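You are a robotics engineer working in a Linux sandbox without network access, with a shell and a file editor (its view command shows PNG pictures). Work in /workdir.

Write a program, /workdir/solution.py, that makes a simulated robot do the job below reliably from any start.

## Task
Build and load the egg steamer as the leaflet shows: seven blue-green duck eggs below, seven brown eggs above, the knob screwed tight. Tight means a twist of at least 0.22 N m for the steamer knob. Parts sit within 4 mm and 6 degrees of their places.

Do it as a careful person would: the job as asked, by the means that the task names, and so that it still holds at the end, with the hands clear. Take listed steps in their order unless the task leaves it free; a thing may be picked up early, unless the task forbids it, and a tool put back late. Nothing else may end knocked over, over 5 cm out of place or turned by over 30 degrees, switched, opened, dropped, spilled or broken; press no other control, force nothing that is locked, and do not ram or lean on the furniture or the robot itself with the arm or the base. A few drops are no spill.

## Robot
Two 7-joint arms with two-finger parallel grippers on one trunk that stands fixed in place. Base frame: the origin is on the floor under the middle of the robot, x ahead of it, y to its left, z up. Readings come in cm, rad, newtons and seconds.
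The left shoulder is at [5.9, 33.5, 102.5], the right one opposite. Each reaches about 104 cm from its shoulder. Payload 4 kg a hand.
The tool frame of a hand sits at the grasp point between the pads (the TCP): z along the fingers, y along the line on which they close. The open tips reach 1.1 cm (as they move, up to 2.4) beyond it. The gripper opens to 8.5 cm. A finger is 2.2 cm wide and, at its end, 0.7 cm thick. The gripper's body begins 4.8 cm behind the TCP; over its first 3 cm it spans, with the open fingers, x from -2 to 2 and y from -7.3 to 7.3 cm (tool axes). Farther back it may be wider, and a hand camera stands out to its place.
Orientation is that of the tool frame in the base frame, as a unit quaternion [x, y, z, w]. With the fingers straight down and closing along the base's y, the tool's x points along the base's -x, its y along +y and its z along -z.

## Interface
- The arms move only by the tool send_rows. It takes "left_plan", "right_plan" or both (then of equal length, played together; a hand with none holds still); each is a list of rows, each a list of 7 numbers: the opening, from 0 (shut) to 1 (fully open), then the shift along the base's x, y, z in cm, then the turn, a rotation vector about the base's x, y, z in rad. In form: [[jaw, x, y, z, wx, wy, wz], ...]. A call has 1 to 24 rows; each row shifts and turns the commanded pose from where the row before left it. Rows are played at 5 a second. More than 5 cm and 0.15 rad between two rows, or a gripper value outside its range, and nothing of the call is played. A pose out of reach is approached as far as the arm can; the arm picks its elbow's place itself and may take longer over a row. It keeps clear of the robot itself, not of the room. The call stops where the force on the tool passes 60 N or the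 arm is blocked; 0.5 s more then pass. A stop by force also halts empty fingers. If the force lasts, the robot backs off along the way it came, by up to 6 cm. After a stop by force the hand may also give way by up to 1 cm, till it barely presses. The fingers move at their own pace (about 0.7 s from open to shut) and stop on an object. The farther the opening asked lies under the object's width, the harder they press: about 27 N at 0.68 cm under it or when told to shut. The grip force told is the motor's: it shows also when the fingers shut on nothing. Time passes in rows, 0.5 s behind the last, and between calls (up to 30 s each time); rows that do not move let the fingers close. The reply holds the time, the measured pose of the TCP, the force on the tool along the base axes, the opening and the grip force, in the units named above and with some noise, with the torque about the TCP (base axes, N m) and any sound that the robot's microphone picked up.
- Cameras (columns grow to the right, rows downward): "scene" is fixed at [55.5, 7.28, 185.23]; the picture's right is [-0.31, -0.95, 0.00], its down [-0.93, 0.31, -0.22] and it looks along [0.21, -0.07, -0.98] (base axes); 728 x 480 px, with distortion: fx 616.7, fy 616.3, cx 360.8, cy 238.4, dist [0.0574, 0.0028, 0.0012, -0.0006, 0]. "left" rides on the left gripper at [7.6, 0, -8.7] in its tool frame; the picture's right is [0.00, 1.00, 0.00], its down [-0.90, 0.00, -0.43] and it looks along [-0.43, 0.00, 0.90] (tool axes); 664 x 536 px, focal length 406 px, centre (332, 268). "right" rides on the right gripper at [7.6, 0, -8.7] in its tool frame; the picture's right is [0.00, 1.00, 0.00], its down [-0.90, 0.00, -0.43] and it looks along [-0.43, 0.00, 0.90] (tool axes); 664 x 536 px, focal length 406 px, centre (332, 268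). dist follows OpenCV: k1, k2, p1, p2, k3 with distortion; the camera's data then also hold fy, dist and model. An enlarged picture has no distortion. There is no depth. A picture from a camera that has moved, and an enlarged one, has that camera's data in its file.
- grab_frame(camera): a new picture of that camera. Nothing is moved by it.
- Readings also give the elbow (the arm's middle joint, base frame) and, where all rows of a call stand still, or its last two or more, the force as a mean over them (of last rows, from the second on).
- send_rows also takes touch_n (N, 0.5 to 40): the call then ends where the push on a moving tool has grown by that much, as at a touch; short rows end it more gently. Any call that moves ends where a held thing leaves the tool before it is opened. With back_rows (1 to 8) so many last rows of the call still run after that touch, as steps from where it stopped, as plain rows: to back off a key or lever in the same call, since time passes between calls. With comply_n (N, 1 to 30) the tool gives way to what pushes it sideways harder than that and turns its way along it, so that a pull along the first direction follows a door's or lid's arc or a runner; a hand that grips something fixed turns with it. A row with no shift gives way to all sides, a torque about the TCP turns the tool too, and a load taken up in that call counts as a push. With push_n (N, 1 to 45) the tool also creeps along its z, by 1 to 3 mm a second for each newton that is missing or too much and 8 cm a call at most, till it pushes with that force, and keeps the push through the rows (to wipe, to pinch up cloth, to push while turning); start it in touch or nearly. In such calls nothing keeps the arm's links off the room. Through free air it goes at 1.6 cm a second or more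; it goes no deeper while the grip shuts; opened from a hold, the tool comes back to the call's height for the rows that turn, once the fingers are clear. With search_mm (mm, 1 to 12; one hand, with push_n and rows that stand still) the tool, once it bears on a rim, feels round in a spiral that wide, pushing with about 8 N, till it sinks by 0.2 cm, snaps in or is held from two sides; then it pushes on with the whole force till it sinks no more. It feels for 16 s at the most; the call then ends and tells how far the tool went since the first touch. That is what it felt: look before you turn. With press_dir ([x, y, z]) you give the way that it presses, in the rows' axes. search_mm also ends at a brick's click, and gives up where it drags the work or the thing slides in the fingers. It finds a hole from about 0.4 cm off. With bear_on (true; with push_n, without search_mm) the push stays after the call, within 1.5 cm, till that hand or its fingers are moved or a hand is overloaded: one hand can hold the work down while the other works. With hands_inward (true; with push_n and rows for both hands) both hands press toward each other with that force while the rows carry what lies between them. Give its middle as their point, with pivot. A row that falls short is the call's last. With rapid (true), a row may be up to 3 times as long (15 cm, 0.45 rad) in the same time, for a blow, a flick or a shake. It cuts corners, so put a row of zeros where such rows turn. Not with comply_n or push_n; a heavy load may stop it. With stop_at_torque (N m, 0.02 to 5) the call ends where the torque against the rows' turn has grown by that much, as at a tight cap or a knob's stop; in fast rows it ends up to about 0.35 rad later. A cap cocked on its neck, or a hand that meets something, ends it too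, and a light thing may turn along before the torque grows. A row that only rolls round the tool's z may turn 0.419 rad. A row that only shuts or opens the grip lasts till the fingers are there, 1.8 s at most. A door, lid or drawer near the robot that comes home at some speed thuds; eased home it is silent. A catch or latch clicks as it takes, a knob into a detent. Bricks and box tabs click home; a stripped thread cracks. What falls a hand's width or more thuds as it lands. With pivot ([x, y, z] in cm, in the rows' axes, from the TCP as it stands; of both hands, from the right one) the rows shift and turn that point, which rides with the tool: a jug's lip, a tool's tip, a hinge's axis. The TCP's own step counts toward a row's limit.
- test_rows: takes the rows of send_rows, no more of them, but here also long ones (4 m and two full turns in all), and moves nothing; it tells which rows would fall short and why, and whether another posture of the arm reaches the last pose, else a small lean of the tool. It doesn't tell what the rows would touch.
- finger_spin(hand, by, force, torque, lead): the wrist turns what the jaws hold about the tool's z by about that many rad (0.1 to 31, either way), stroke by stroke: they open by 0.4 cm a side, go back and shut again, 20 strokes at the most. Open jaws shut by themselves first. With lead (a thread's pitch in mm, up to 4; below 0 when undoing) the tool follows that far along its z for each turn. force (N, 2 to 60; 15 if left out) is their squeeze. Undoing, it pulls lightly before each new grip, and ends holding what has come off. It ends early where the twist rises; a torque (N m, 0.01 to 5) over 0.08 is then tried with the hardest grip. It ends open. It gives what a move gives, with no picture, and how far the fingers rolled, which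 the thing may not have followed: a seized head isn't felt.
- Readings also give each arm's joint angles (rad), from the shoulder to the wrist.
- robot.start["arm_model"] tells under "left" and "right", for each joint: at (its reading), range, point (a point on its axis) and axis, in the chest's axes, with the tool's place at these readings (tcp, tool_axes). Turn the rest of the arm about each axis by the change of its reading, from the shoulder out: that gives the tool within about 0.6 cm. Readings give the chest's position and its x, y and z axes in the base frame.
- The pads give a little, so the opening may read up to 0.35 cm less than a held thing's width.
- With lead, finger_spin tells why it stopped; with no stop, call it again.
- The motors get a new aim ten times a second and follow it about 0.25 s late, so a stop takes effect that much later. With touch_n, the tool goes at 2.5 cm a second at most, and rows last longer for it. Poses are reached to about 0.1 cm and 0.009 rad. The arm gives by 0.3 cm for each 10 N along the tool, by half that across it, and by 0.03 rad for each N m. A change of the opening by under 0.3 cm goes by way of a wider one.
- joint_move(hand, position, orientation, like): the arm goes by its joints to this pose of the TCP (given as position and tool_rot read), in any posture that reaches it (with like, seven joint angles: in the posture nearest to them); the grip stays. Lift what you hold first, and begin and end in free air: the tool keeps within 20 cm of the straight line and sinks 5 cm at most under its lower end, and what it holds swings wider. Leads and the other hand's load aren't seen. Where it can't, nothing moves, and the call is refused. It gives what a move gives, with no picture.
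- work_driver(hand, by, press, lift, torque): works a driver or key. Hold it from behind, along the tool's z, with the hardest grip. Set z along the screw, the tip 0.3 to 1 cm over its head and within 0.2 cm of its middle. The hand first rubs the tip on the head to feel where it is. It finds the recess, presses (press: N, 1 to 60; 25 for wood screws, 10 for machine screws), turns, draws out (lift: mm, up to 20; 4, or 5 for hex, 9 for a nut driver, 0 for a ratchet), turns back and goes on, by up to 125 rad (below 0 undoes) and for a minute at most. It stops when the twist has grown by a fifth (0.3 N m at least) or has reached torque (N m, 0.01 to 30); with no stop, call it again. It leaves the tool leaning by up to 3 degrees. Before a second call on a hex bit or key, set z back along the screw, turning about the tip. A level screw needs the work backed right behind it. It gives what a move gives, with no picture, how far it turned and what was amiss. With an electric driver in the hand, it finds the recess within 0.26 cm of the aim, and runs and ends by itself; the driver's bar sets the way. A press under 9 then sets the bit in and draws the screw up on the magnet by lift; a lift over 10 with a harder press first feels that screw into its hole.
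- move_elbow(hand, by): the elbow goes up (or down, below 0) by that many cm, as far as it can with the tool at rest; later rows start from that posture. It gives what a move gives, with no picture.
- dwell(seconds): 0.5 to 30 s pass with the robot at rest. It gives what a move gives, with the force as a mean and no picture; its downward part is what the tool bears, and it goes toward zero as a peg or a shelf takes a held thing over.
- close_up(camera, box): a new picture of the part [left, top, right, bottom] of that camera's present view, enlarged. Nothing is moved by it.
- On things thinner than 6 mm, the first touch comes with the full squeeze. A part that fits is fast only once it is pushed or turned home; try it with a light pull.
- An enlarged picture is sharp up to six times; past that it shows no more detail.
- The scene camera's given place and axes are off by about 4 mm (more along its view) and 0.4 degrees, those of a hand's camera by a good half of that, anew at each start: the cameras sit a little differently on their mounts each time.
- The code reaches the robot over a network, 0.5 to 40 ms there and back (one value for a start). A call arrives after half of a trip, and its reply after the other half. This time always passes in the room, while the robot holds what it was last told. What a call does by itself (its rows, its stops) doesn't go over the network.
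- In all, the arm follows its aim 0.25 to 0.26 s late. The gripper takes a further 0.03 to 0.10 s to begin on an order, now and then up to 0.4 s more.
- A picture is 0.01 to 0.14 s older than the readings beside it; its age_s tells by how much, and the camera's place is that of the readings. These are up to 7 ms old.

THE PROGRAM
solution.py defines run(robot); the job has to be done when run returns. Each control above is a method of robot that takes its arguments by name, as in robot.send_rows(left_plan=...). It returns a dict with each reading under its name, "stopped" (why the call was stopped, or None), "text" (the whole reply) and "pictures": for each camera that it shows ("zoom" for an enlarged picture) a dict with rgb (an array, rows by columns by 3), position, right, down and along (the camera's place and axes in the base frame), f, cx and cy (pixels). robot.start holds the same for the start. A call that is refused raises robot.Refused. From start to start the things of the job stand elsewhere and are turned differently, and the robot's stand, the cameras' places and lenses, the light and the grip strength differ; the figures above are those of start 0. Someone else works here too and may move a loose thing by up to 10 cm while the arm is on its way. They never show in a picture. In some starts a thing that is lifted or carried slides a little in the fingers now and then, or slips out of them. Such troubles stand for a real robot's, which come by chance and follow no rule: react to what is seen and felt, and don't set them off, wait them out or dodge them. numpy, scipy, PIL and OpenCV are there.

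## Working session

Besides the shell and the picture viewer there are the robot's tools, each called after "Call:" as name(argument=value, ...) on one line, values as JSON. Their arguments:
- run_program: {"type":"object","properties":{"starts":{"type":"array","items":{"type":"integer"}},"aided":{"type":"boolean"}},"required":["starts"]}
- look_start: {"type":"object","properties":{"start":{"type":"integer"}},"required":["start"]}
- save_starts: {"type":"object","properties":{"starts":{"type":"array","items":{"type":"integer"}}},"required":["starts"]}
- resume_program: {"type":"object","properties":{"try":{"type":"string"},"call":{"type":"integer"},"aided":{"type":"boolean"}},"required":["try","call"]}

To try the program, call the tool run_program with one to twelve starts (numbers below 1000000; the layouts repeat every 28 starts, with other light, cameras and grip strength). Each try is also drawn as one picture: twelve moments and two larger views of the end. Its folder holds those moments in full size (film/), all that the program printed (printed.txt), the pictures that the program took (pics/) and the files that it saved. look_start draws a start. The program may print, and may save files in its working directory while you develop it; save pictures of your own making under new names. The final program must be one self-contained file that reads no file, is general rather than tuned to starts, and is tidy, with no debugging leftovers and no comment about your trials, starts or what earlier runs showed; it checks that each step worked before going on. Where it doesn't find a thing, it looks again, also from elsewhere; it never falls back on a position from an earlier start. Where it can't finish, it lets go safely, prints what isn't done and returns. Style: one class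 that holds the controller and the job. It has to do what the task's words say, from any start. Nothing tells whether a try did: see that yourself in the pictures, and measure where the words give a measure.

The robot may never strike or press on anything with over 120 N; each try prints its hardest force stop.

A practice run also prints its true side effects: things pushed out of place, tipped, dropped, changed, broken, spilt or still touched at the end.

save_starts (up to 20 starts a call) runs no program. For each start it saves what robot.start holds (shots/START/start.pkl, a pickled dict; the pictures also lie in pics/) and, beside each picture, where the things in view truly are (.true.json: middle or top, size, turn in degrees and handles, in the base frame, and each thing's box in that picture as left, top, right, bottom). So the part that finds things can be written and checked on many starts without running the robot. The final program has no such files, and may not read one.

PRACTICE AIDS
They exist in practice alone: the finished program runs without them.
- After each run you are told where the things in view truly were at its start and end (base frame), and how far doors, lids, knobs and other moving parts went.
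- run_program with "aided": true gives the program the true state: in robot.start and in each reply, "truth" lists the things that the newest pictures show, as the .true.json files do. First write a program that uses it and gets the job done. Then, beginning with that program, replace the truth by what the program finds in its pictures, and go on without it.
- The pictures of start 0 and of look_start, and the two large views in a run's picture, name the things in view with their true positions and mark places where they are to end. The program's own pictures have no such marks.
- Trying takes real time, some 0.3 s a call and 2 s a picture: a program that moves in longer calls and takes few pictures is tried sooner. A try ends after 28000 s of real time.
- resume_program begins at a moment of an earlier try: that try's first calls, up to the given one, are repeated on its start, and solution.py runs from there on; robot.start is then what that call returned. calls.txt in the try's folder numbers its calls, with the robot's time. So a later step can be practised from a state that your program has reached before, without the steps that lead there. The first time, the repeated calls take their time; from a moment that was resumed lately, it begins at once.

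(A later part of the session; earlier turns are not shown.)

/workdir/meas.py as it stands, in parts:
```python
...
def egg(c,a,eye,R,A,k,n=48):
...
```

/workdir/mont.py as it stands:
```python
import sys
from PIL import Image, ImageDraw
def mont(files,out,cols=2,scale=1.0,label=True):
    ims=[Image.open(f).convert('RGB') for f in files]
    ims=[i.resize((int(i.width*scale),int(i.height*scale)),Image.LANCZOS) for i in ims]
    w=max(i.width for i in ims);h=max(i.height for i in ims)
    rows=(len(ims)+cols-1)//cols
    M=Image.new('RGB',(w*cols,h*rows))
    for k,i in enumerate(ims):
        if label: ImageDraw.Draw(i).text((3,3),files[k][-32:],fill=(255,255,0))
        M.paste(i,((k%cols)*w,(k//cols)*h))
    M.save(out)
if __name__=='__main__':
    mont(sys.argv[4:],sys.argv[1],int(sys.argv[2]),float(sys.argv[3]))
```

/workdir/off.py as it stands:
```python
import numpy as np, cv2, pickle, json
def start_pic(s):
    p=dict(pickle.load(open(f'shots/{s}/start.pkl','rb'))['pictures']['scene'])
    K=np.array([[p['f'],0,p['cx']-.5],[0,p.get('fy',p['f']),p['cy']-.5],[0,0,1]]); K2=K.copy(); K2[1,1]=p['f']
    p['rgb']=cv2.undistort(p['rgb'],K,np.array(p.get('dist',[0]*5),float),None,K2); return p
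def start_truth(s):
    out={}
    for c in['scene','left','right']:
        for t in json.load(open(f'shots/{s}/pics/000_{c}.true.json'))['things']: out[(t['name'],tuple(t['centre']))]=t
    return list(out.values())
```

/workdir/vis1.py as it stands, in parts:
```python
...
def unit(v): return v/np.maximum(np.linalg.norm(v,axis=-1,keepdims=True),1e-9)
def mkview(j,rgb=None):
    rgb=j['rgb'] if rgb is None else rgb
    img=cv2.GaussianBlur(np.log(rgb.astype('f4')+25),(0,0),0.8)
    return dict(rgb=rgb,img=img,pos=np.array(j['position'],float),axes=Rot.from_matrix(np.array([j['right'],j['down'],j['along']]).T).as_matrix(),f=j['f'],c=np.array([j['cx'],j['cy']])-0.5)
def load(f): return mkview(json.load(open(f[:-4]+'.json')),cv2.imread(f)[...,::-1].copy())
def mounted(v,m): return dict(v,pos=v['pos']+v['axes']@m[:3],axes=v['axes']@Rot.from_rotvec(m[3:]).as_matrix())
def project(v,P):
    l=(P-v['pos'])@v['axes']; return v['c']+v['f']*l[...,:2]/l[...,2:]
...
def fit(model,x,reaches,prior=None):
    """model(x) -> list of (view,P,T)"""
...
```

Call:
resume_program(try="runs/011_start0", call=255, aided=true)

```text
start 0: the program ran to its end; ended at 825 s after 207 calls; force stops 0; side effects: none; picture: runs/012_start0/film.png
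truly, at the start (base frame, cm): steamer foot middle [85.1, 2.9, 83.1], turned -99.0 degrees; short spacer middle [64.8, 8.6, 75.9], turned -87.0 degrees; duck egg middle [63.1, 38.2, 77.8], turned 7.0 degrees; duck egg middle [62.9, 32.0, 77.8], turned -11.0 degrees; duck egg middle [62.7, 25.8, 77.8], turned 7.0 degrees; duck egg middle [62.5, 19.6, 77.8], turned 22.0 degrees; duck egg middle [68.6, 34.9, 77.9], turned 5.0 degrees; duck egg middle [68.4, 28.7, 77.8], turned 178.0 degrees; duck egg middle [68.2, 22.5, 77.9], turned -8.0 degrees; egg plate middle [87.5, 29.3, 75.0], turned 8.0 degrees; long spacer middle [70.0, -10.2, 76.7], turned 82.0 degrees; hen egg middle [63.0, -20.5, 77.4], turned 86.0 degrees; hen egg middle [62.5, -26.7, 77.5], turned -47.0 degrees; hen egg middle [62.1, -32.9, 77.5], turned 39.0 degrees; hen egg middle [61.7, -39.1, 77.4], turned -151.0 degrees; hen egg middle [68.3, -24.0, 77.5], turned 16.0 degrees
truly, at the end (base frame, cm): steamer foot middle [85.1, 3.0, 83.1], turned -99.0 degrees; duck egg middle [88.7, -2.9, 78.7], turned 72.0 degrees; duck egg middle [82.8, -3.5, 78.8], turned 14.0 degrees; duck egg middle [78.7, 0.6, 78.7], turned -11.0 degrees; duck egg middle [79.3, 6.5, 78.7], turned -57.0 degrees; egg plate middle [85.1, 2.9, 78.0], turned -70.0 degrees; hen egg middle [88.5, 8.9, 85.8], turned -9.0 degrees; hen egg middle [91.8, 4.1, 85.8], turned -63.0 degrees; hen egg middle [90.1, -1.6, 85.8], turned -99.0 degrees; hen egg middle [84.6, -3.8, 85.8], turned -128.0 degrees; hen egg middle [79.5, -0.9, 85.8], turned 83.0 degrees; hen egg middle [78.6, 5.0, 85.8], turned 118.0 degrees; hen egg middle [82.6, 9.3, 85.8], turned 65.0 degrees; egg plate middle [85.1, 3.0, 85.5], turned -4.0 degrees; grip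 sleeve middle [85.2, 3.0, 88.7], turned -22.0 degrees; steamer knob middle [85.1, 3.0, 92.1], turned -77.0 degrees
]
   twist 0.22152000000000027 [-1.4  3.2  0.3] [-0.08  0.01  0.26] []
   T steamer foot [85.1, 3.0, 83.1] yaw -99.0 tilt 0
   T egg plate [85.1, 2.9, 78.0] yaw -70.0 tilt 0
   T egg plate [85.1, 3.0, 85.5] yaw -4.0 tilt 0
   T grip sleeve [85.2, 3.0, 88.7] yaw -22.0 tilt 0
   T steamer knob [85.1, 3.0, 92.1] yaw -76.0 tilt 0
  grip l t=808.7 4.4 -> w 4.35 g 0.0 F [-0.1, -0.1, 0.2] []
  mv l t=810.1 n=4 to [84.13  2.57 93.61] err [-0.09 -0.14 -0.  ] 0.38 F [-0.1, -0.3, -0.4] w 4.35 g 0.1  []
  grip l t=811.0 2.5 -> w 3.57 g 26.8 F [-4.8, 1.9, 1.3] []
  mv l t=811.8 n=13 to [84.62  3.85 93.59] err [-0.55 -1.24  0.05] 79.99 F [0.8, 1.7, 0.8] w 3.57 g 26.6 stopped in row 2 (left hand): the torque grew by the amount asked; the commanded pose is n []
stroke 28 az 19.12277970697114 [-0.06, 0.01, -0.13]
   twist -0.21329 [ 2.7  1.1 -0.3] [-0.07 -0.06 -0.21] []
   T steamer foot [85.1, 3.0, 83.1] yaw -99.0 tilt 0
   T steamer knob [85.1, 3.0, 92.1] yaw -76.0 tilt 0
  mv l t=814.0 n=2 to [84.12  2.61 93.59] err [-0.08  0.01  0.04] 1.00 F [2.0, 1.3, 1.4] w 3.57 g 27.3  []
   twist 0.40136000000000027 [-0.1  2.6  2. ] [0.01 0.   0.43] []
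   T steamer foot [85.1, 3.0, 83.1] yaw -99.0 tilt 0
   T egg plate [85.1, 2.9, 78.0] yaw -70.0 tilt 0
   T egg plate [85.1, 3.0, 85.5] yaw -4.0 tilt 0
   T grip sleeve [85.2, 3.0, 88.7] yaw -22.0 tilt 0
   T steamer knob [85.1, 3.0, 92.1] yaw -77.0 tilt 0
  grip l t=816.1 5 -> w 4.97 g 0.1 F [0.5, 0.4, 1.1] []
  mv l t=817.5 n=4 to [80.06  1.36 97.83] err [-0.12 -0.08 -0.04] 0.32 F [-0.2, 0.5, 0.0] w 4.97 g 0.0  []
   T steamer foot [85.1, 3.0, 83.1] yaw -99.0 tilt 0
   T duck egg [79.3, 6.5, 78.7] yaw -57.0 tilt 88
   T egg plate [85.1, 2.9, 78.0] yaw -70.0 tilt 0
   T hen egg [88.5, 8.9, 85.8] yaw -9.0 tilt 91
   T hen egg [91.8, 4.1, 85.8] yaw -63.0 tilt 91
   T hen egg [90.1, -1.6, 85.8] yaw -99.0 tilt 91
   T hen egg [84.6, -3.8, 85.8] yaw -128.0 tilt 90
   T hen egg [79.5, -0.9, 85.8] yaw 83.0 tilt 90
   T hen egg [78.6, 5.0, 85.8] yaw 118.0 tilt 90
   T hen egg [82.6, 9.3, 85.8] yaw 65.0 tilt 90
   T egg plate [85.1, 3.0, 85.5] yaw -4.0 tilt 0
   T steamer knob [85.1, 3.0, 92.1] yaw -77.0 tilt 0
   T hen egg tray [65.0, -30.2, 75.2] yaw -94.0 tilt 0
   T duck egg tray [65.7, 28.8, 75.2] yaw -92.0 tilt 0
  mv l t=821.2 n=15 to [ 48.  36. 102.] err [-0.21 -0.03 -0.02] 0.58 F [0.4, -1.1, -0.9] w 8.48 g 0.0  []
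  mv r t=825.1 n=13 to [ 68. -12.  92.] err [0.15 0.11 0.01] 0.22 F [0.2, -1.2, 0.6] w 8.53 g 0.1  []
991.1120057106018
```

```bash
cd /workdir; cat runs/012_start0/printed.txt | sed -e 's/stopped in row/ST/' | grep -vE "grip|n=1[0-9] to.*[0-9]  \[\]" | cut -c1-230;  tail -50 runs/012_start0/printed.txt | head -12| cut -c1-150
```

```text
  mv l t=511.5 n=2 to [84.13  2.57 94.31] err [ 0.06  0.01 -0.04] 0.21 F [0.4, 0.2, 0.1] w 4.37 g 0.1  []
   T steamer knob [85.1, 2.9, 92.6] yaw -174.0 tilt 0
   T steamer knob [85.1, 2.9, 92.4] yaw 68.0 tilt 0
   T steamer knob [85.1, 2.9, 92.3] yaw -30.0 tilt 0
  mv l t=716.2 n=13 to [84.62  3.85 93.71] err [-0.13 -0.46  0.59] 26.79 F [1.5, -0.5, 1.0] w 3.59 g 25.0 ST 9 (left hand): the torque grew by the amount asked; the commanded pose is n []
stroke 23 az -34.36748978796459 [0.03, -0.08, -0.11]
   twist -0.07103000000000001 [ 0.9 -0.5 -0.4] [-0.07 -0.02 -0.07] []
   T steamer foot [85.1, 3.0, 83.1] yaw -99.0 tilt 0
   T steamer knob [85.1, 3.0, 92.1] yaw -63.0 tilt 0
  mv l t=718.3 n=2 to [84.28  3.55 93.71] err [ 0.2  -0.13  0.58] 1.31 F [4.5, -2.9, 4.1] w 3.59 g 24.8  []
   twist 0.20452999999999968 [ 3.7 -3.6  3.4] [-0.17 -0.08  0.2 ] []
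  mv l t=720.4 n=2 to [84.3   3.58 93.71] err [ 0.14 -0.09  0.56] 1.25 F [4.3, -3.0, 2.9] w 3.56 g 25.0  []
   twist 0.17851999999999993 [ 2.5 -3.3  3.4] [ 0.05 -0.2   0.17] []
  mv l t=722.5 n=2 to [84.32  3.61 93.71] err [ 0.12 -0.09  0.56] 1.11 F [1.8, -3.4, 3.7] w 3.56 g 24.8  []
   twist 0.28939 [ 2.  -3.1  3.8] [ 0.01 -0.14  0.28] []
  mv l t=724.6 n=2 to [84.35  3.63 93.71] err [ 0.11 -0.09  0.56] 1.22 F [0.0, -1.4, 3.0] w 3.56 g 25.1  []
   twist 0.27237000000000006 [ 0.9 -1.2  3.3] [ 0.   -0.13  0.27] []
  mv l t=726.7 n=2 to [84.37  3.66 93.71] err [ 0.13 -0.1   0.55] 0.87 F [-0.1, -1.3, 5.2] w 3.56 g 25.3  []
   twist 0.22857999999999998 [ 0.8 -0.6  4. ] [-0.01 -0.05  0.23] []
  mv l t=728.8 n=2 to [84.4   3.69 93.71] err [ 0.1  -0.1   0.54] 1.02 F [-0.7, -2.2, 4.1] w 3.56 g 25.5  []
   twist 0.25725999999999993 [ 0.6 -1.8  2.7] [-0.11 -0.06  0.25] []
   T steamer foot [85.1, 3.0, 83.1] yaw -99.0 tilt 0
   T egg plate [85.1, 2.9, 78.0] yaw -70.0 tilt 0
   T egg plate [85.1, 3.0, 85.5] yaw -3.0 tilt 0
   T steamer knob [85.1, 3.0, 92.1] yaw -69.0 tilt 0
   T steamer knob [85.1, 3.0, 92.1] yaw -69.0 tilt 0
  mv l t=736.0 n=13 to [84.62  3.85 93.69] err [-0.48 -1.21 -0.04] 79.48 F [1.0, 0.6, 0.3] w 3.59 g 26.9 ST 2 (left hand): the torque grew by the amount asked; the commanded pose is n []
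stroke 24 az 18.6202641697691 [0.11, 0.0, -0.26]
   twist -0.10388 [2.9 0.2 0.9] [ 0.04  0.09 -0.11] []
   T steamer foot [85.1, 3.0, 83.1] yaw -99.0 tilt 0
   T steamer knob [85.1, 3.0, 92.1] yaw -67.0 tilt 0
  mv l t=738.1 n=2 to [84.11  2.62 93.69] err [-0.    0.03 -0.04] 1.14 F [2.1, 0.1, -1.5] w 3.56 g 26.8  []
   twist 0.09440000000000008 [ 1.4  1.9 -2.4] [0.04 0.02 0.11] []
  mv l t=740.2 n=2 to [84.1   2.65 93.69] err [-0.03  0.02 -0.03] 1.08 F [1.3, 1.9, 0.2] w 3.56 g 26.5  []
   twist 0.20237999999999995 [0.4 2.7 0.5] [0.17 0.11 0.23] []
  mv l t=742.3 n=2 to [84.09  2.69 93.69] err [-0.02  0.02 -0.05] 0.90 F [2.0, 2.2, 0.3] w 3.56 g 25.9  []
   twist 0.18350999999999995 [-0.5  2.4  0.6] [0.11 0.08 0.21] []
  mv l t=744.4 n=2 to [84.09  2.72 93.69] err [-0.03  0.03 -0.08] 0.64 F [-1.5, 1.8, 0.9] w 3.51 g 25.5  []
   twist -0.0015499999999998432 [1.8 2.3 0.2] [-0.05 -0.08  0.02] []
  mv l t=746.5 n=2 to [84.08  2.76 93.69] err [-0.07  0.01 -0.08] 1.07 F [0.5, 2.7, -1.2] w 3.48 g 25.1  []
   twist 0.09256000000000023 [-1.2  2.3  0.5] [0.22 0.09 0.12] []
  mv l t=748.6 n=2 to [84.08  2.8  93.69] err [-0.12  0.   -0.04] 1.07 F [-2.0, 2.9, 0.7] w 3.48 g 23.9  []
   twist 0.15143000000000018 [-1.3  2.3  0.5] [0.32 0.19 0.18] []
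   T steamer foot [85.1, 3.0, 83.1] yaw -99.0 tilt 0
   T egg plate [85.1, 2.9, 78.0] yaw -70.0 tilt 0
   T egg plate [85.1, 3.0, 85.5] yaw -3.0 tilt 0
   T steamer knob [85.1, 3.0, 92.1] yaw -67.0 tilt 0
  mv l t=752.1 n=4 to [84.13  2.57 93.69] err [-0.02  0.05 -0.11] 0.58 F [0.3, 0.1, 1.0] w 4.39 g 0.1  []
  mv l t=753.9 n=13 to [84.62  3.85 93.66] err [-0.49 -1.23  0.03] 79.57 F [0.3, 1.3, 0.5] w 3.55 g 26.8 ST 2 (left hand): the torque grew by the amount asked; the commanded pose is n []
stroke 25 az 18.54278116481976 [0.18, 0.13, -0.2]
   twist -0.11848 [-0.8 -0.4  0.1] [ 0.11  0.15 -0.12] []
   T steamer foot [85.1, 3.0, 83.1] yaw -99.0 tilt 0
   T steamer knob [85.1, 3.0, 92.1] yaw -66.0 tilt 0
  mv l t=756.0 n=2 to [84.11  2.62 93.66] err [-0.02  0.01  0.03] 1.19 F [3.0, 0.0, 0.9] w 3.55 g 26.8  []
   twist 0.055249999999999994 [ 4.9 -0.1  1.1] [ 0.05 -0.12  0.04] []
  mv l t=758.1 n=2 to [84.1   2.65 93.66] err [-0.02  0.01  0.03] 1.05 F [0.8, 2.5, 1.3] w 3.55 g 26.1  []
   twist 0.05366000000000006 [2.6 2.2 0.5] [0.19 0.01 0.07] []
  mv l t=760.2 n=2 to [84.09  2.69 93.66] err [-0.    0.04  0.01] 0.96 F [2.5, 1.8, 2.0] w 3.52 g 25.7  []
   twist 0.1053300000000002 [0.7 2.5 3.5] [-0.03 -0.11  0.13] []
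  mv l t=762.3 n=2 to [84.09  2.73 93.66] err [-0.08  0.   -0.01] 0.74 F [0.7, 2.3, 2.4] w 3.52 g 25.1  []
   twist 0.002230000000000256 [1.3 2.7 1.4] [ 0.15 -0.07  0.03] []
  mv l t=764.4 n=2 to [84.08  2.76 93.66] err [-0.12 -0.01 -0.01] 0.82 F [-1.2, 2.2, 3.3] w 3.47 g 24.3  []
   twist 0.00014000000000029267 [-2.4  3.9  3.1] [-0.03 -0.1   0.05] []
  mv l t=766.5 n=2 to [84.08  2.8  93.66] err [-0.18 -0.01 -0.  ] 1.09 F [-1.6, 3.3, 1.7] w 3.47 g 23.8  []
   twist 0.20532000000000036 [-2.2  3.4  2.5] [ 0.   -0.04  0.25] []
   T steamer foot [85.1, 3.0, 83.1] yaw -99.0 tilt 0
   T egg plate [85.1, 2.9, 78.0] yaw -70.0 tilt 0
   T egg plate [85.1, 3.0, 85.5] yaw -3.0 tilt 0
   T steamer knob [85.1, 3.0, 92.1] yaw -67.0 tilt 0
  mv l t=770.2 n=5 to [84.13  2.57 93.66] err [-0.07 -0.06 -0.06] 0.49 F [0.8, 0.2, 0.2] w 4.41 g 0.2  []
  mv l t=772.6 n=13 to [84.62  3.85 93.64] err [-0.51 -0.98 -0.05] 66.30 F [-0.7, 1.0, 0.1] w 3.48 g 23.9 ST 3 (left hand): the torque grew by the amount asked; the commanded pose is n []
stroke 26 az 5.386978925730027 [0.22, 0.05, -0.2]
   twist -0.06755999999999998 [-2.4  0.6  1.5] [-0.01 -0.05 -0.06] []
   T steamer foot [85.1, 3.0, 83.1] yaw -99.0 tilt 0
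   T steamer knob [85.1, 3.0, 92.1] yaw -67.0 tilt 0
  mv l t=775.5 n=2 to [84.07  2.86 93.64] err [ 0.04  0.02 -0.05] 1.19 F [-0.1, -0.5, -0.4] w 3.48 g 23.7  []
   twist 0.1265 [ 0.8 -0.6 -1.6] [-0.1  -0.03  0.12] []
  mv l t=777.6 n=2 to [84.07  2.89 93.64] err [ 0.03  0.02 -0.05] 1.45 F [-0.2, -0.5, -0.4] w 3.48 g 24.0  []
   twist 0.20824 [ 1.1 -0.8 -0.1] [-0.04 -0.07  0.2 ] []
  mv l t=779.7 n=2 to [84.07  2.93 93.64] err [ 0.03  0.02 -0.07] 1.34 F [-0.5, 0.1, 0.1] w 3.48 g 23.8  []
   twist 0.24064000000000002 [-0.1 -2.  -0.2] [0.   0.08 0.22] []
  mv l t=781.8 n=2 to [84.07  2.97 93.64] err [ 0.03  0.01 -0.07] 1.59 F [-0.4, -0.5, 0.1] w 3.48 g 23.8  []
   twist 0.28903999999999996 [-0.1  0.1  0.2] [0.11 0.12 0.29] []
  mv l t=784.0 n=2 to [84.07  3.01 93.64] err [ 0.03  0.02 -0.04] 1.75 F [0.8, -1.9, 1.1] w 3.54 g 24.0  []
   twist 0.22221999999999992 [ 0.2 -2.2 -0.1] [ 0.02 -0.04  0.2 ] []
  mv l t=786.3 n=2 to [84.08  3.04 93.64] err [ 0.06  0.02 -0.05] 1.63 F [0.8, 0.2, -1.7] w 3.54 g 24.7  []
   twist 0.30377000000000004 [-0.5  0.7 -0.8] [ 0.17 -0.03  0.31] []
   T steamer foot [85.1, 3.0, 83.1] yaw -99.0 tilt 0
   T egg plate [85.1, 2.9, 78.0] yaw -70.0 tilt 0
   T egg plate [85.1, 3.0, 85.5] yaw -4.0 tilt 0
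   T steamer knob [85.1, 3.0, 92.1] yaw -75.0 tilt 0
  mv l t=791.8 n=6 to [84.13  2.57 93.64] err [ 0.05 -0.01 -0.03] 0.73 F [0.1, -0.8, -0.2] w 4.4 g 0.1  []
  mv l t=793.8 n=13 to [84.62  3.85 93.61] err [-0.38 -1.22  0.01] 80.55 F [2.9, 0.3, -0.1] w 3.57 g 27.0 ST 2 (left hand): the torque grew by the amount asked; the commanded pose is n []
stroke 27 az 19.31987095827135 [-0.08, -0.03, 0.07]
   twist -0.031580000000000046 [ 4.8 -0.5 -1. ] [ 0.12 -0.02 -0.05] []
   T steamer foot [85.1, 3.0, 83.1] yaw -99.0 tilt 0
   T steamer knob [85.1, 3.0, 92.1] yaw -75.0 tilt 0
  mv l t=795.9 n=2 to [84.12  2.6  93.61] err [ 0.09  0.06 -0.  ] 0.89 F [5.2, 0.0, -0.3] w 3.61 g 26.6  []
   twist 0.25029999999999997 [3.3 0.9 0.4] [-0.08 -0.11  0.25] []
  mv l t=798.0 n=2 to [84.11  2.64 93.61] err [ 0.04  0.07 -0.  ] 1.02 F [2.8, -0.2, 1.0] w 3.61 g 26.6  []
   twist 0.29217999999999994 [ 3.  -0.6  0.1] [0.09 0.04 0.28] []
  mv l t=800.1 n=2 to [84.1   2.68 93.61] err [-0.01  0.04  0.01] 0.79 F [4.4, 0.8, -0.1] w 3.61 g 27.0  []
   twist 0.16408000000000003 [ 3.6  0.3 -0.5] [ 0.   -0.11  0.16] []
  mv l t=802.2 n=2 to [84.09  2.71 93.61] err [-0.05  0.03 -0.  ] 0.90 F [0.5, 1.6, 0.0] w 3.61 g 26.8  []
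   twist 0.20058000000000029 [-0.6  2.6  0.4] [-0.17 -0.1   0.23] []
  mv l t=804.3 n=2 to [84.08  2.75 93.61] err [-0.11  0.   -0.01] 0.77 F [1.0, 3.5, -0.6] w 3.61 g 26.5  []
   twist 0.1494400000000001 [1.2 2.8 0.1] [0.14 0.04 0.18] []
  mv l t=806.4 n=2 to [84.08  2.78 93.61] err [-0.11  0.02 -0.01] 0.59 F [-2.2, 3.6, 2.1] w 3.56 g 26.7  []
   twist 0.22152000000000027 [-1.4  3.2  0.3] [-0.08  0.01  0.26] []
   T steamer foot [85.1, 3.0, 83.1] yaw -99.0 tilt 0
   T egg plate [85.1, 2.9, 78.0] yaw -70.0 tilt 0
   T egg plate [85.1, 3.0, 85.5] yaw -4.0 tilt 0
   T steamer knob [85.1, 3.0, 92.1] yaw -76.0 tilt 0
  mv l t=810.1 n=4 to [84.13  2.57 93.61] err [-0.09 -0.14 -0.  ] 0.38 F [-0.1, -0.3, -0.4] w 4.35 g 0.1  []
  mv l t=811.8 n=13 to [84.62  3.85 93.59] err [-0.55 -1.24  0.05] 79.99 F [0.8, 1.7, 0.8] w 3.57 g 26.6 ST 2 (left hand): the torque grew by the amount asked; the commanded pose is n []
stroke 28 az 19.12277970697114 [-0.06, 0.01, -0.13]
   twist -0.21329 [ 2.7  1.1 -0.3] [-0.07 -0.06 -0.21] []
   T steamer foot [85.1, 3.0, 83.1] yaw -99.0 tilt 0
   T steamer knob [85.1, 3.0, 92.1] yaw -76.0 tilt 0
  mv l t=814.0 n=2 to [84.12  2.61 93.59] err [-0.08  0.01  0.04] 1.00 F [2.0, 1.3, 1.4] w 3.57 g 27.3  []
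   twist 0.40136000000000027 [-0.1  2.6  2. ] [0.01 0.   0.43] []
   T steamer foot [85.1, 3.0, 83.1] yaw -99.0 tilt 0
   T egg plate [85.1, 2.9, 78.0] yaw -70.0 tilt 0
   T egg plate [85.1, 3.0, 85.5] yaw -4.0 tilt 0
   T steamer knob [85.1, 3.0, 92.1] yaw -77.0 tilt 0
  mv l t=817.5 n=4 to [80.06  1.36 97.83] err [-0.12 -0.08 -0.04] 0.32 F [-0.2, 0.5, 0.0] w 4.97 g 0.0  []
   T steamer foot [85.1, 3.0, 83.1] yaw -99.0 tilt 0
   T duck egg [79.3, 6.5, 78.7] yaw -57.0 tilt 88
   T egg plate [85.1, 2.9, 78.0] yaw -70.0 tilt 0
   T hen egg [88.5, 8.9, 85.8] yaw -9.0 tilt 91
   T hen egg [91.8, 4.1, 85.8] yaw -63.0 tilt 91
   T hen egg [90.1, -1.6, 85.8] yaw -99.0 tilt 91
   T hen egg [84.6, -3.8, 85.8] yaw -128.0 tilt 90
   T hen egg [79.5, -0.9, 85.8] yaw 83.0 tilt 90
   T hen egg [78.6, 5.0, 85.8] yaw 118.0 tilt 90
   T hen egg [82.6, 9.3, 85.8] yaw 65.0 tilt 90
   T egg plate [85.1, 3.0, 85.5] yaw -4.0 tilt 0
   T steamer knob [85.1, 3.0, 92.1] yaw -77.0 tilt 0
   T hen egg tray [65.0, -30.2, 75.2] yaw -94.0 tilt 0
   T duck egg tray [65.7, 28.8, 75.2] yaw -92.0 tilt 0
991.1120057106018
   twist 0.25029999999999997 [3.3 0.9 0.4] [-0.08 -0.11  0.25] []
  mv l t=798.0 n=2 to [84.11  2.64 93.61] err [ 0.04  0.07 -0.  ] 1.02 F [2.8, -0.2, 1.0] w 3.61 g 26.6  []
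   twist 0.29217999999999994 [ 3.  -0.6  0.1] [0.09 0.04 0.28] []
  mv l t=800.1 n=2 to [84.1   2.68 93.61] err [-0.01  0.04  0.01] 0.79 F [4.4, 0.8, -0.1] w 3.61 g 27.0  []
   twist 0.16408000000000003 [ 3.6  0.3 -0.5] [ 0.   -0.11  0.16] []
  mv l t=802.2 n=2 to [84.09  2.71 93.61] err [-0.05  0.03 -0.  ] 0.90 F [0.5, 1.6, 0.0] w 3.61 g 26.8  []
   twist 0.20058000000000029 [-0.6  2.6  0.4] [-0.17 -0.1   0.23] []
  mv l t=804.3 n=2 to [84.08  2.75 93.61] err [-0.11  0.   -0.01] 0.77 F [1.0, 3.5, -0.6] w 3.61 g 26.5  []
   twist 0.1494400000000001 [1.2 2.8 0.1] [0.14 0.04 0.18] []
  mv l t=806.4 n=2 to [84.08  2.78 93.61] err [-0.11  0.02 -0.01] 0.59 F [-2.2, 3.6, 2.1] w 3.56 g 26.7  []
   twist 0.22152000000000027 [-1.4  3.2  0.3] [-0.08  0.01  0.26] []
   T steamer foot [85.1, 3.0, 83.1] yaw -99.0 tilt 0
```

```bash
cd /workdir; ls runs/011_start0/pics runs/012_start0/pics runs/010_start0/pics | grep -E "(left|right|zoom).png" | tr '\n' ' '; python3 mont.py tmp/m1.png 3 0.95 $(ls runs/011_start0/pics/*{left,zoom}.png) $(ls runs/012_start0/pics/*{left,right}.png) $(ls runs/010_start0/pics/*left.png | tail -2|head -1)
```

```text
130_left.png 142_zoom.png 147_right.png 158_zoom.png 162_right.png 165_right.png 234_right.png 246_zoom.png 251_left.png 255_left.png 263_left.png 266_zoom.png 268_zoom.png 510_left.png 514_right.png 
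```

View /workdir/tmp/m1.png

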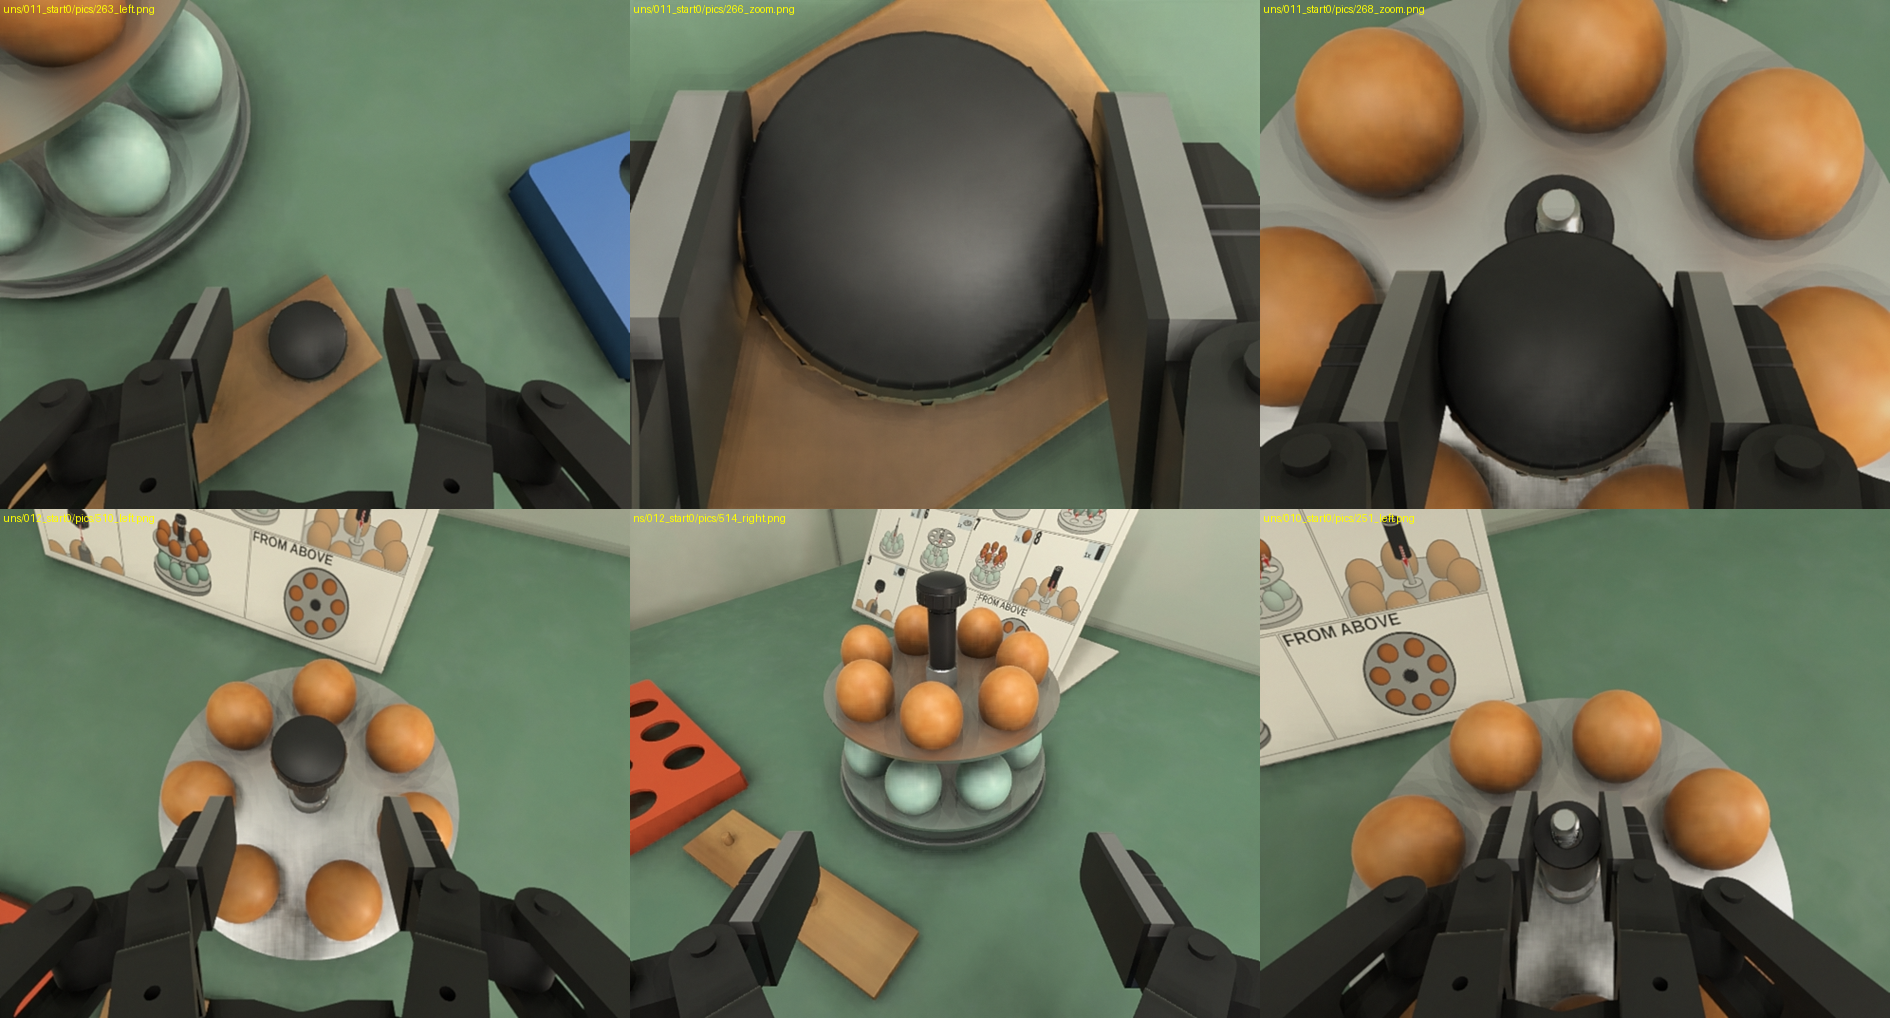

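```bash
cd /workdir; cat > t1.py <<'EOF'
from off import *
from meas import *
import glob
# colour prototypes relative to the table
def feat(v,P):
    uv=project(v,np.array(P,float)).astype('f4'); L=cv2.GaussianBlur(np.log(v['rgb'].astype('f4')+6),(0,0),1)
    c=cv2.remap(L,uv[None,:,0],uv[None,:,1],cv2.INTER_LINEAR)[0]
    return np.c_[c[:,1]-c[:,0],c[:,1]-c[:,2],c[:,1]]
for s in range(14):
    v=mkview(start_pic(s)); T=start_truth(s)
    g=np.array([[x,y,74] for x in range(52,100,2) for y in range(-50,50,2)]); f=feat(v,g); tb=np.median(f[np.hypot(f[:,0]-.19,f[:,1]-.2)<.15],0)
    out=[tb]
    for n in('duck egg','hen egg'):
        E=np.array([t['centre'] for t in T if t['name']==n]); out.append(np.median(feat(v,E+[0,0,1]),0)-tb)
        ring=np.array([e+[3.1*np.cos(a),3.1*np.sin(a),0] for e in E for a in np.arange(0,6.28,.5)]); ring[:,2]=76.3
        f=feat(v,ring)-tb; k=np.hypot(f[:,0],f[:,1]); out.append(np.median(f[k>np.percentile(k,60)],0))
    print(s,*[np.round(o,2) for o in out])
# egg shape from the side view
v=mounted(load('runs/012_start0/pics/514_right.png'),mr)
for c in([79.5,-.9,85.83],[78.6,5,85.83],[84.6,-3.8,85.83]):
    def model(x):
        return [(v,*egg(np.r_[x[:2],x[2]],unit(np.r_[x[6:8],1]),v['pos'],x[3],x[4],x[5],90))]
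    x0=np.r_[c,2.17,2.8,-.1,0,0]
    x,e,g=fit(model,x0,[6,3,2,2],prior=lambda x:np.r_[(x[:3]-x0[:3])/.3,(x[3]-2.17)/.02,x[6:]/.1,(x[4]-2.8)/.1]); print(x,e,g)
im=v['rgb'][40:260,240:420]; cv2.imwrite('tmp/a.png',(255*(cv2.resize(im,None,fx=5,fy=5,interpolation=cv2.INTER_CUBIC)/255.)**.6).astype('u1')[...,::-1])
EOF
python3 t1.py; python3 mont.py tmp/m1.png 3 0.9 tmp/a.png runs/010_start0/pics/{142_zoom,246_zoom}.png
```

```text
0 [0.22 0.2  4.85] [-0.07 -0.09  0.56] [-0.9   0.07 -0.6 ] [-0.56  0.27  0.18] [ 0.04 -0.52 -0.27]
1 [0.24 0.2  4.7 ] [-0.07 -0.09  0.45] [-0.88  0.05 -0.63] [-0.59  0.35  0.08] [ 0.05 -0.54 -0.43]
2 [0.23 0.24 4.69] [-0.06 -0.09  0.47] [-0.92  0.14 -0.75] [-0.62  0.36  0.08] [ 0.04 -0.54 -0.33]
3 [0.23 0.13 4.67] [-0.06 -0.08  0.48] [-0.84  0.03 -0.5 ] [-0.6   0.33  0.12] [ 0.04 -0.53 -0.33]
4 [0.19 0.25 4.97] [-0.09 -0.11  0.5 ] [-0.85  0.06 -0.51] [-0.55  0.28  0.15] [-0.   -0.5  -0.32]
5 [0.19 0.24 4.8 ] [-0.08 -0.09  0.42] [-0.9   0.15 -0.68] [-0.62  0.38  0.01] [ 0.04 -0.54 -0.31]
6 [0.21 0.16 5.01] [-0.07 -0.08  0.35] [-0.75  0.01 -0.52] [-0.54  0.28  0.14] [-0.01 -0.49 -0.34]
7 [0.21 0.18 4.56] [-0.08 -0.1   0.56] [-0.81  0.03 -0.53] [-0.58  0.28  0.19] [ 0.04 -0.54 -0.47]
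8 [0.23 0.24 4.81] [-0.09 -0.1   0.53] [-0.87  0.13 -0.57] [-0.57  0.3   0.25] [ 0.   -0.53 -0.21]
9 [0.2  0.2  4.83] [-0.07 -0.09  0.48] [-0.93  0.09 -0.61] [-0.57  0.33  0.13] [ 0.02 -0.52 -0.26]
10 [0.21 0.22 4.72] [-0.07 -0.1   0.51] [-0.86  0.05 -0.61] [-0.6   0.3   0.15] [ 0.05 -0.52 -0.35]
11 [0.24 0.18 4.93] [-0.06 -0.1   0.46] [-0.85  0.03 -0.57] [-0.57  0.29  0.17] [ 0.05 -0.53 -0.29]
12 [0.15 0.28 4.76] [-0.08 -0.11  0.54] [-0.85  0.04 -0.55] [-0.56  0.26  0.19] [ 0.05 -0.54 -0.41]
13 [0.21 0.2  4.84] [-0.06 -0.09  0.43] [-0.86  0.04 -0.53] [-0.62  0.4  -0.01] [ 0.01 -0.51 -0.12]
[79.536 -0.842 85.993  2.17   2.588 -0.061 -0.014  0.008] 0.11709138077018541 0.9555555555555556
[78.703  5.101 86.017  2.167  2.491 -0.013  0.028 -0.03 ] 0.2690611776322359 0.8444444444444444
[84.587 -3.756 86.182  2.172  2.788  0.009 -0.398 -0.215] 0.21735986545209718 0.9111111111111111
```

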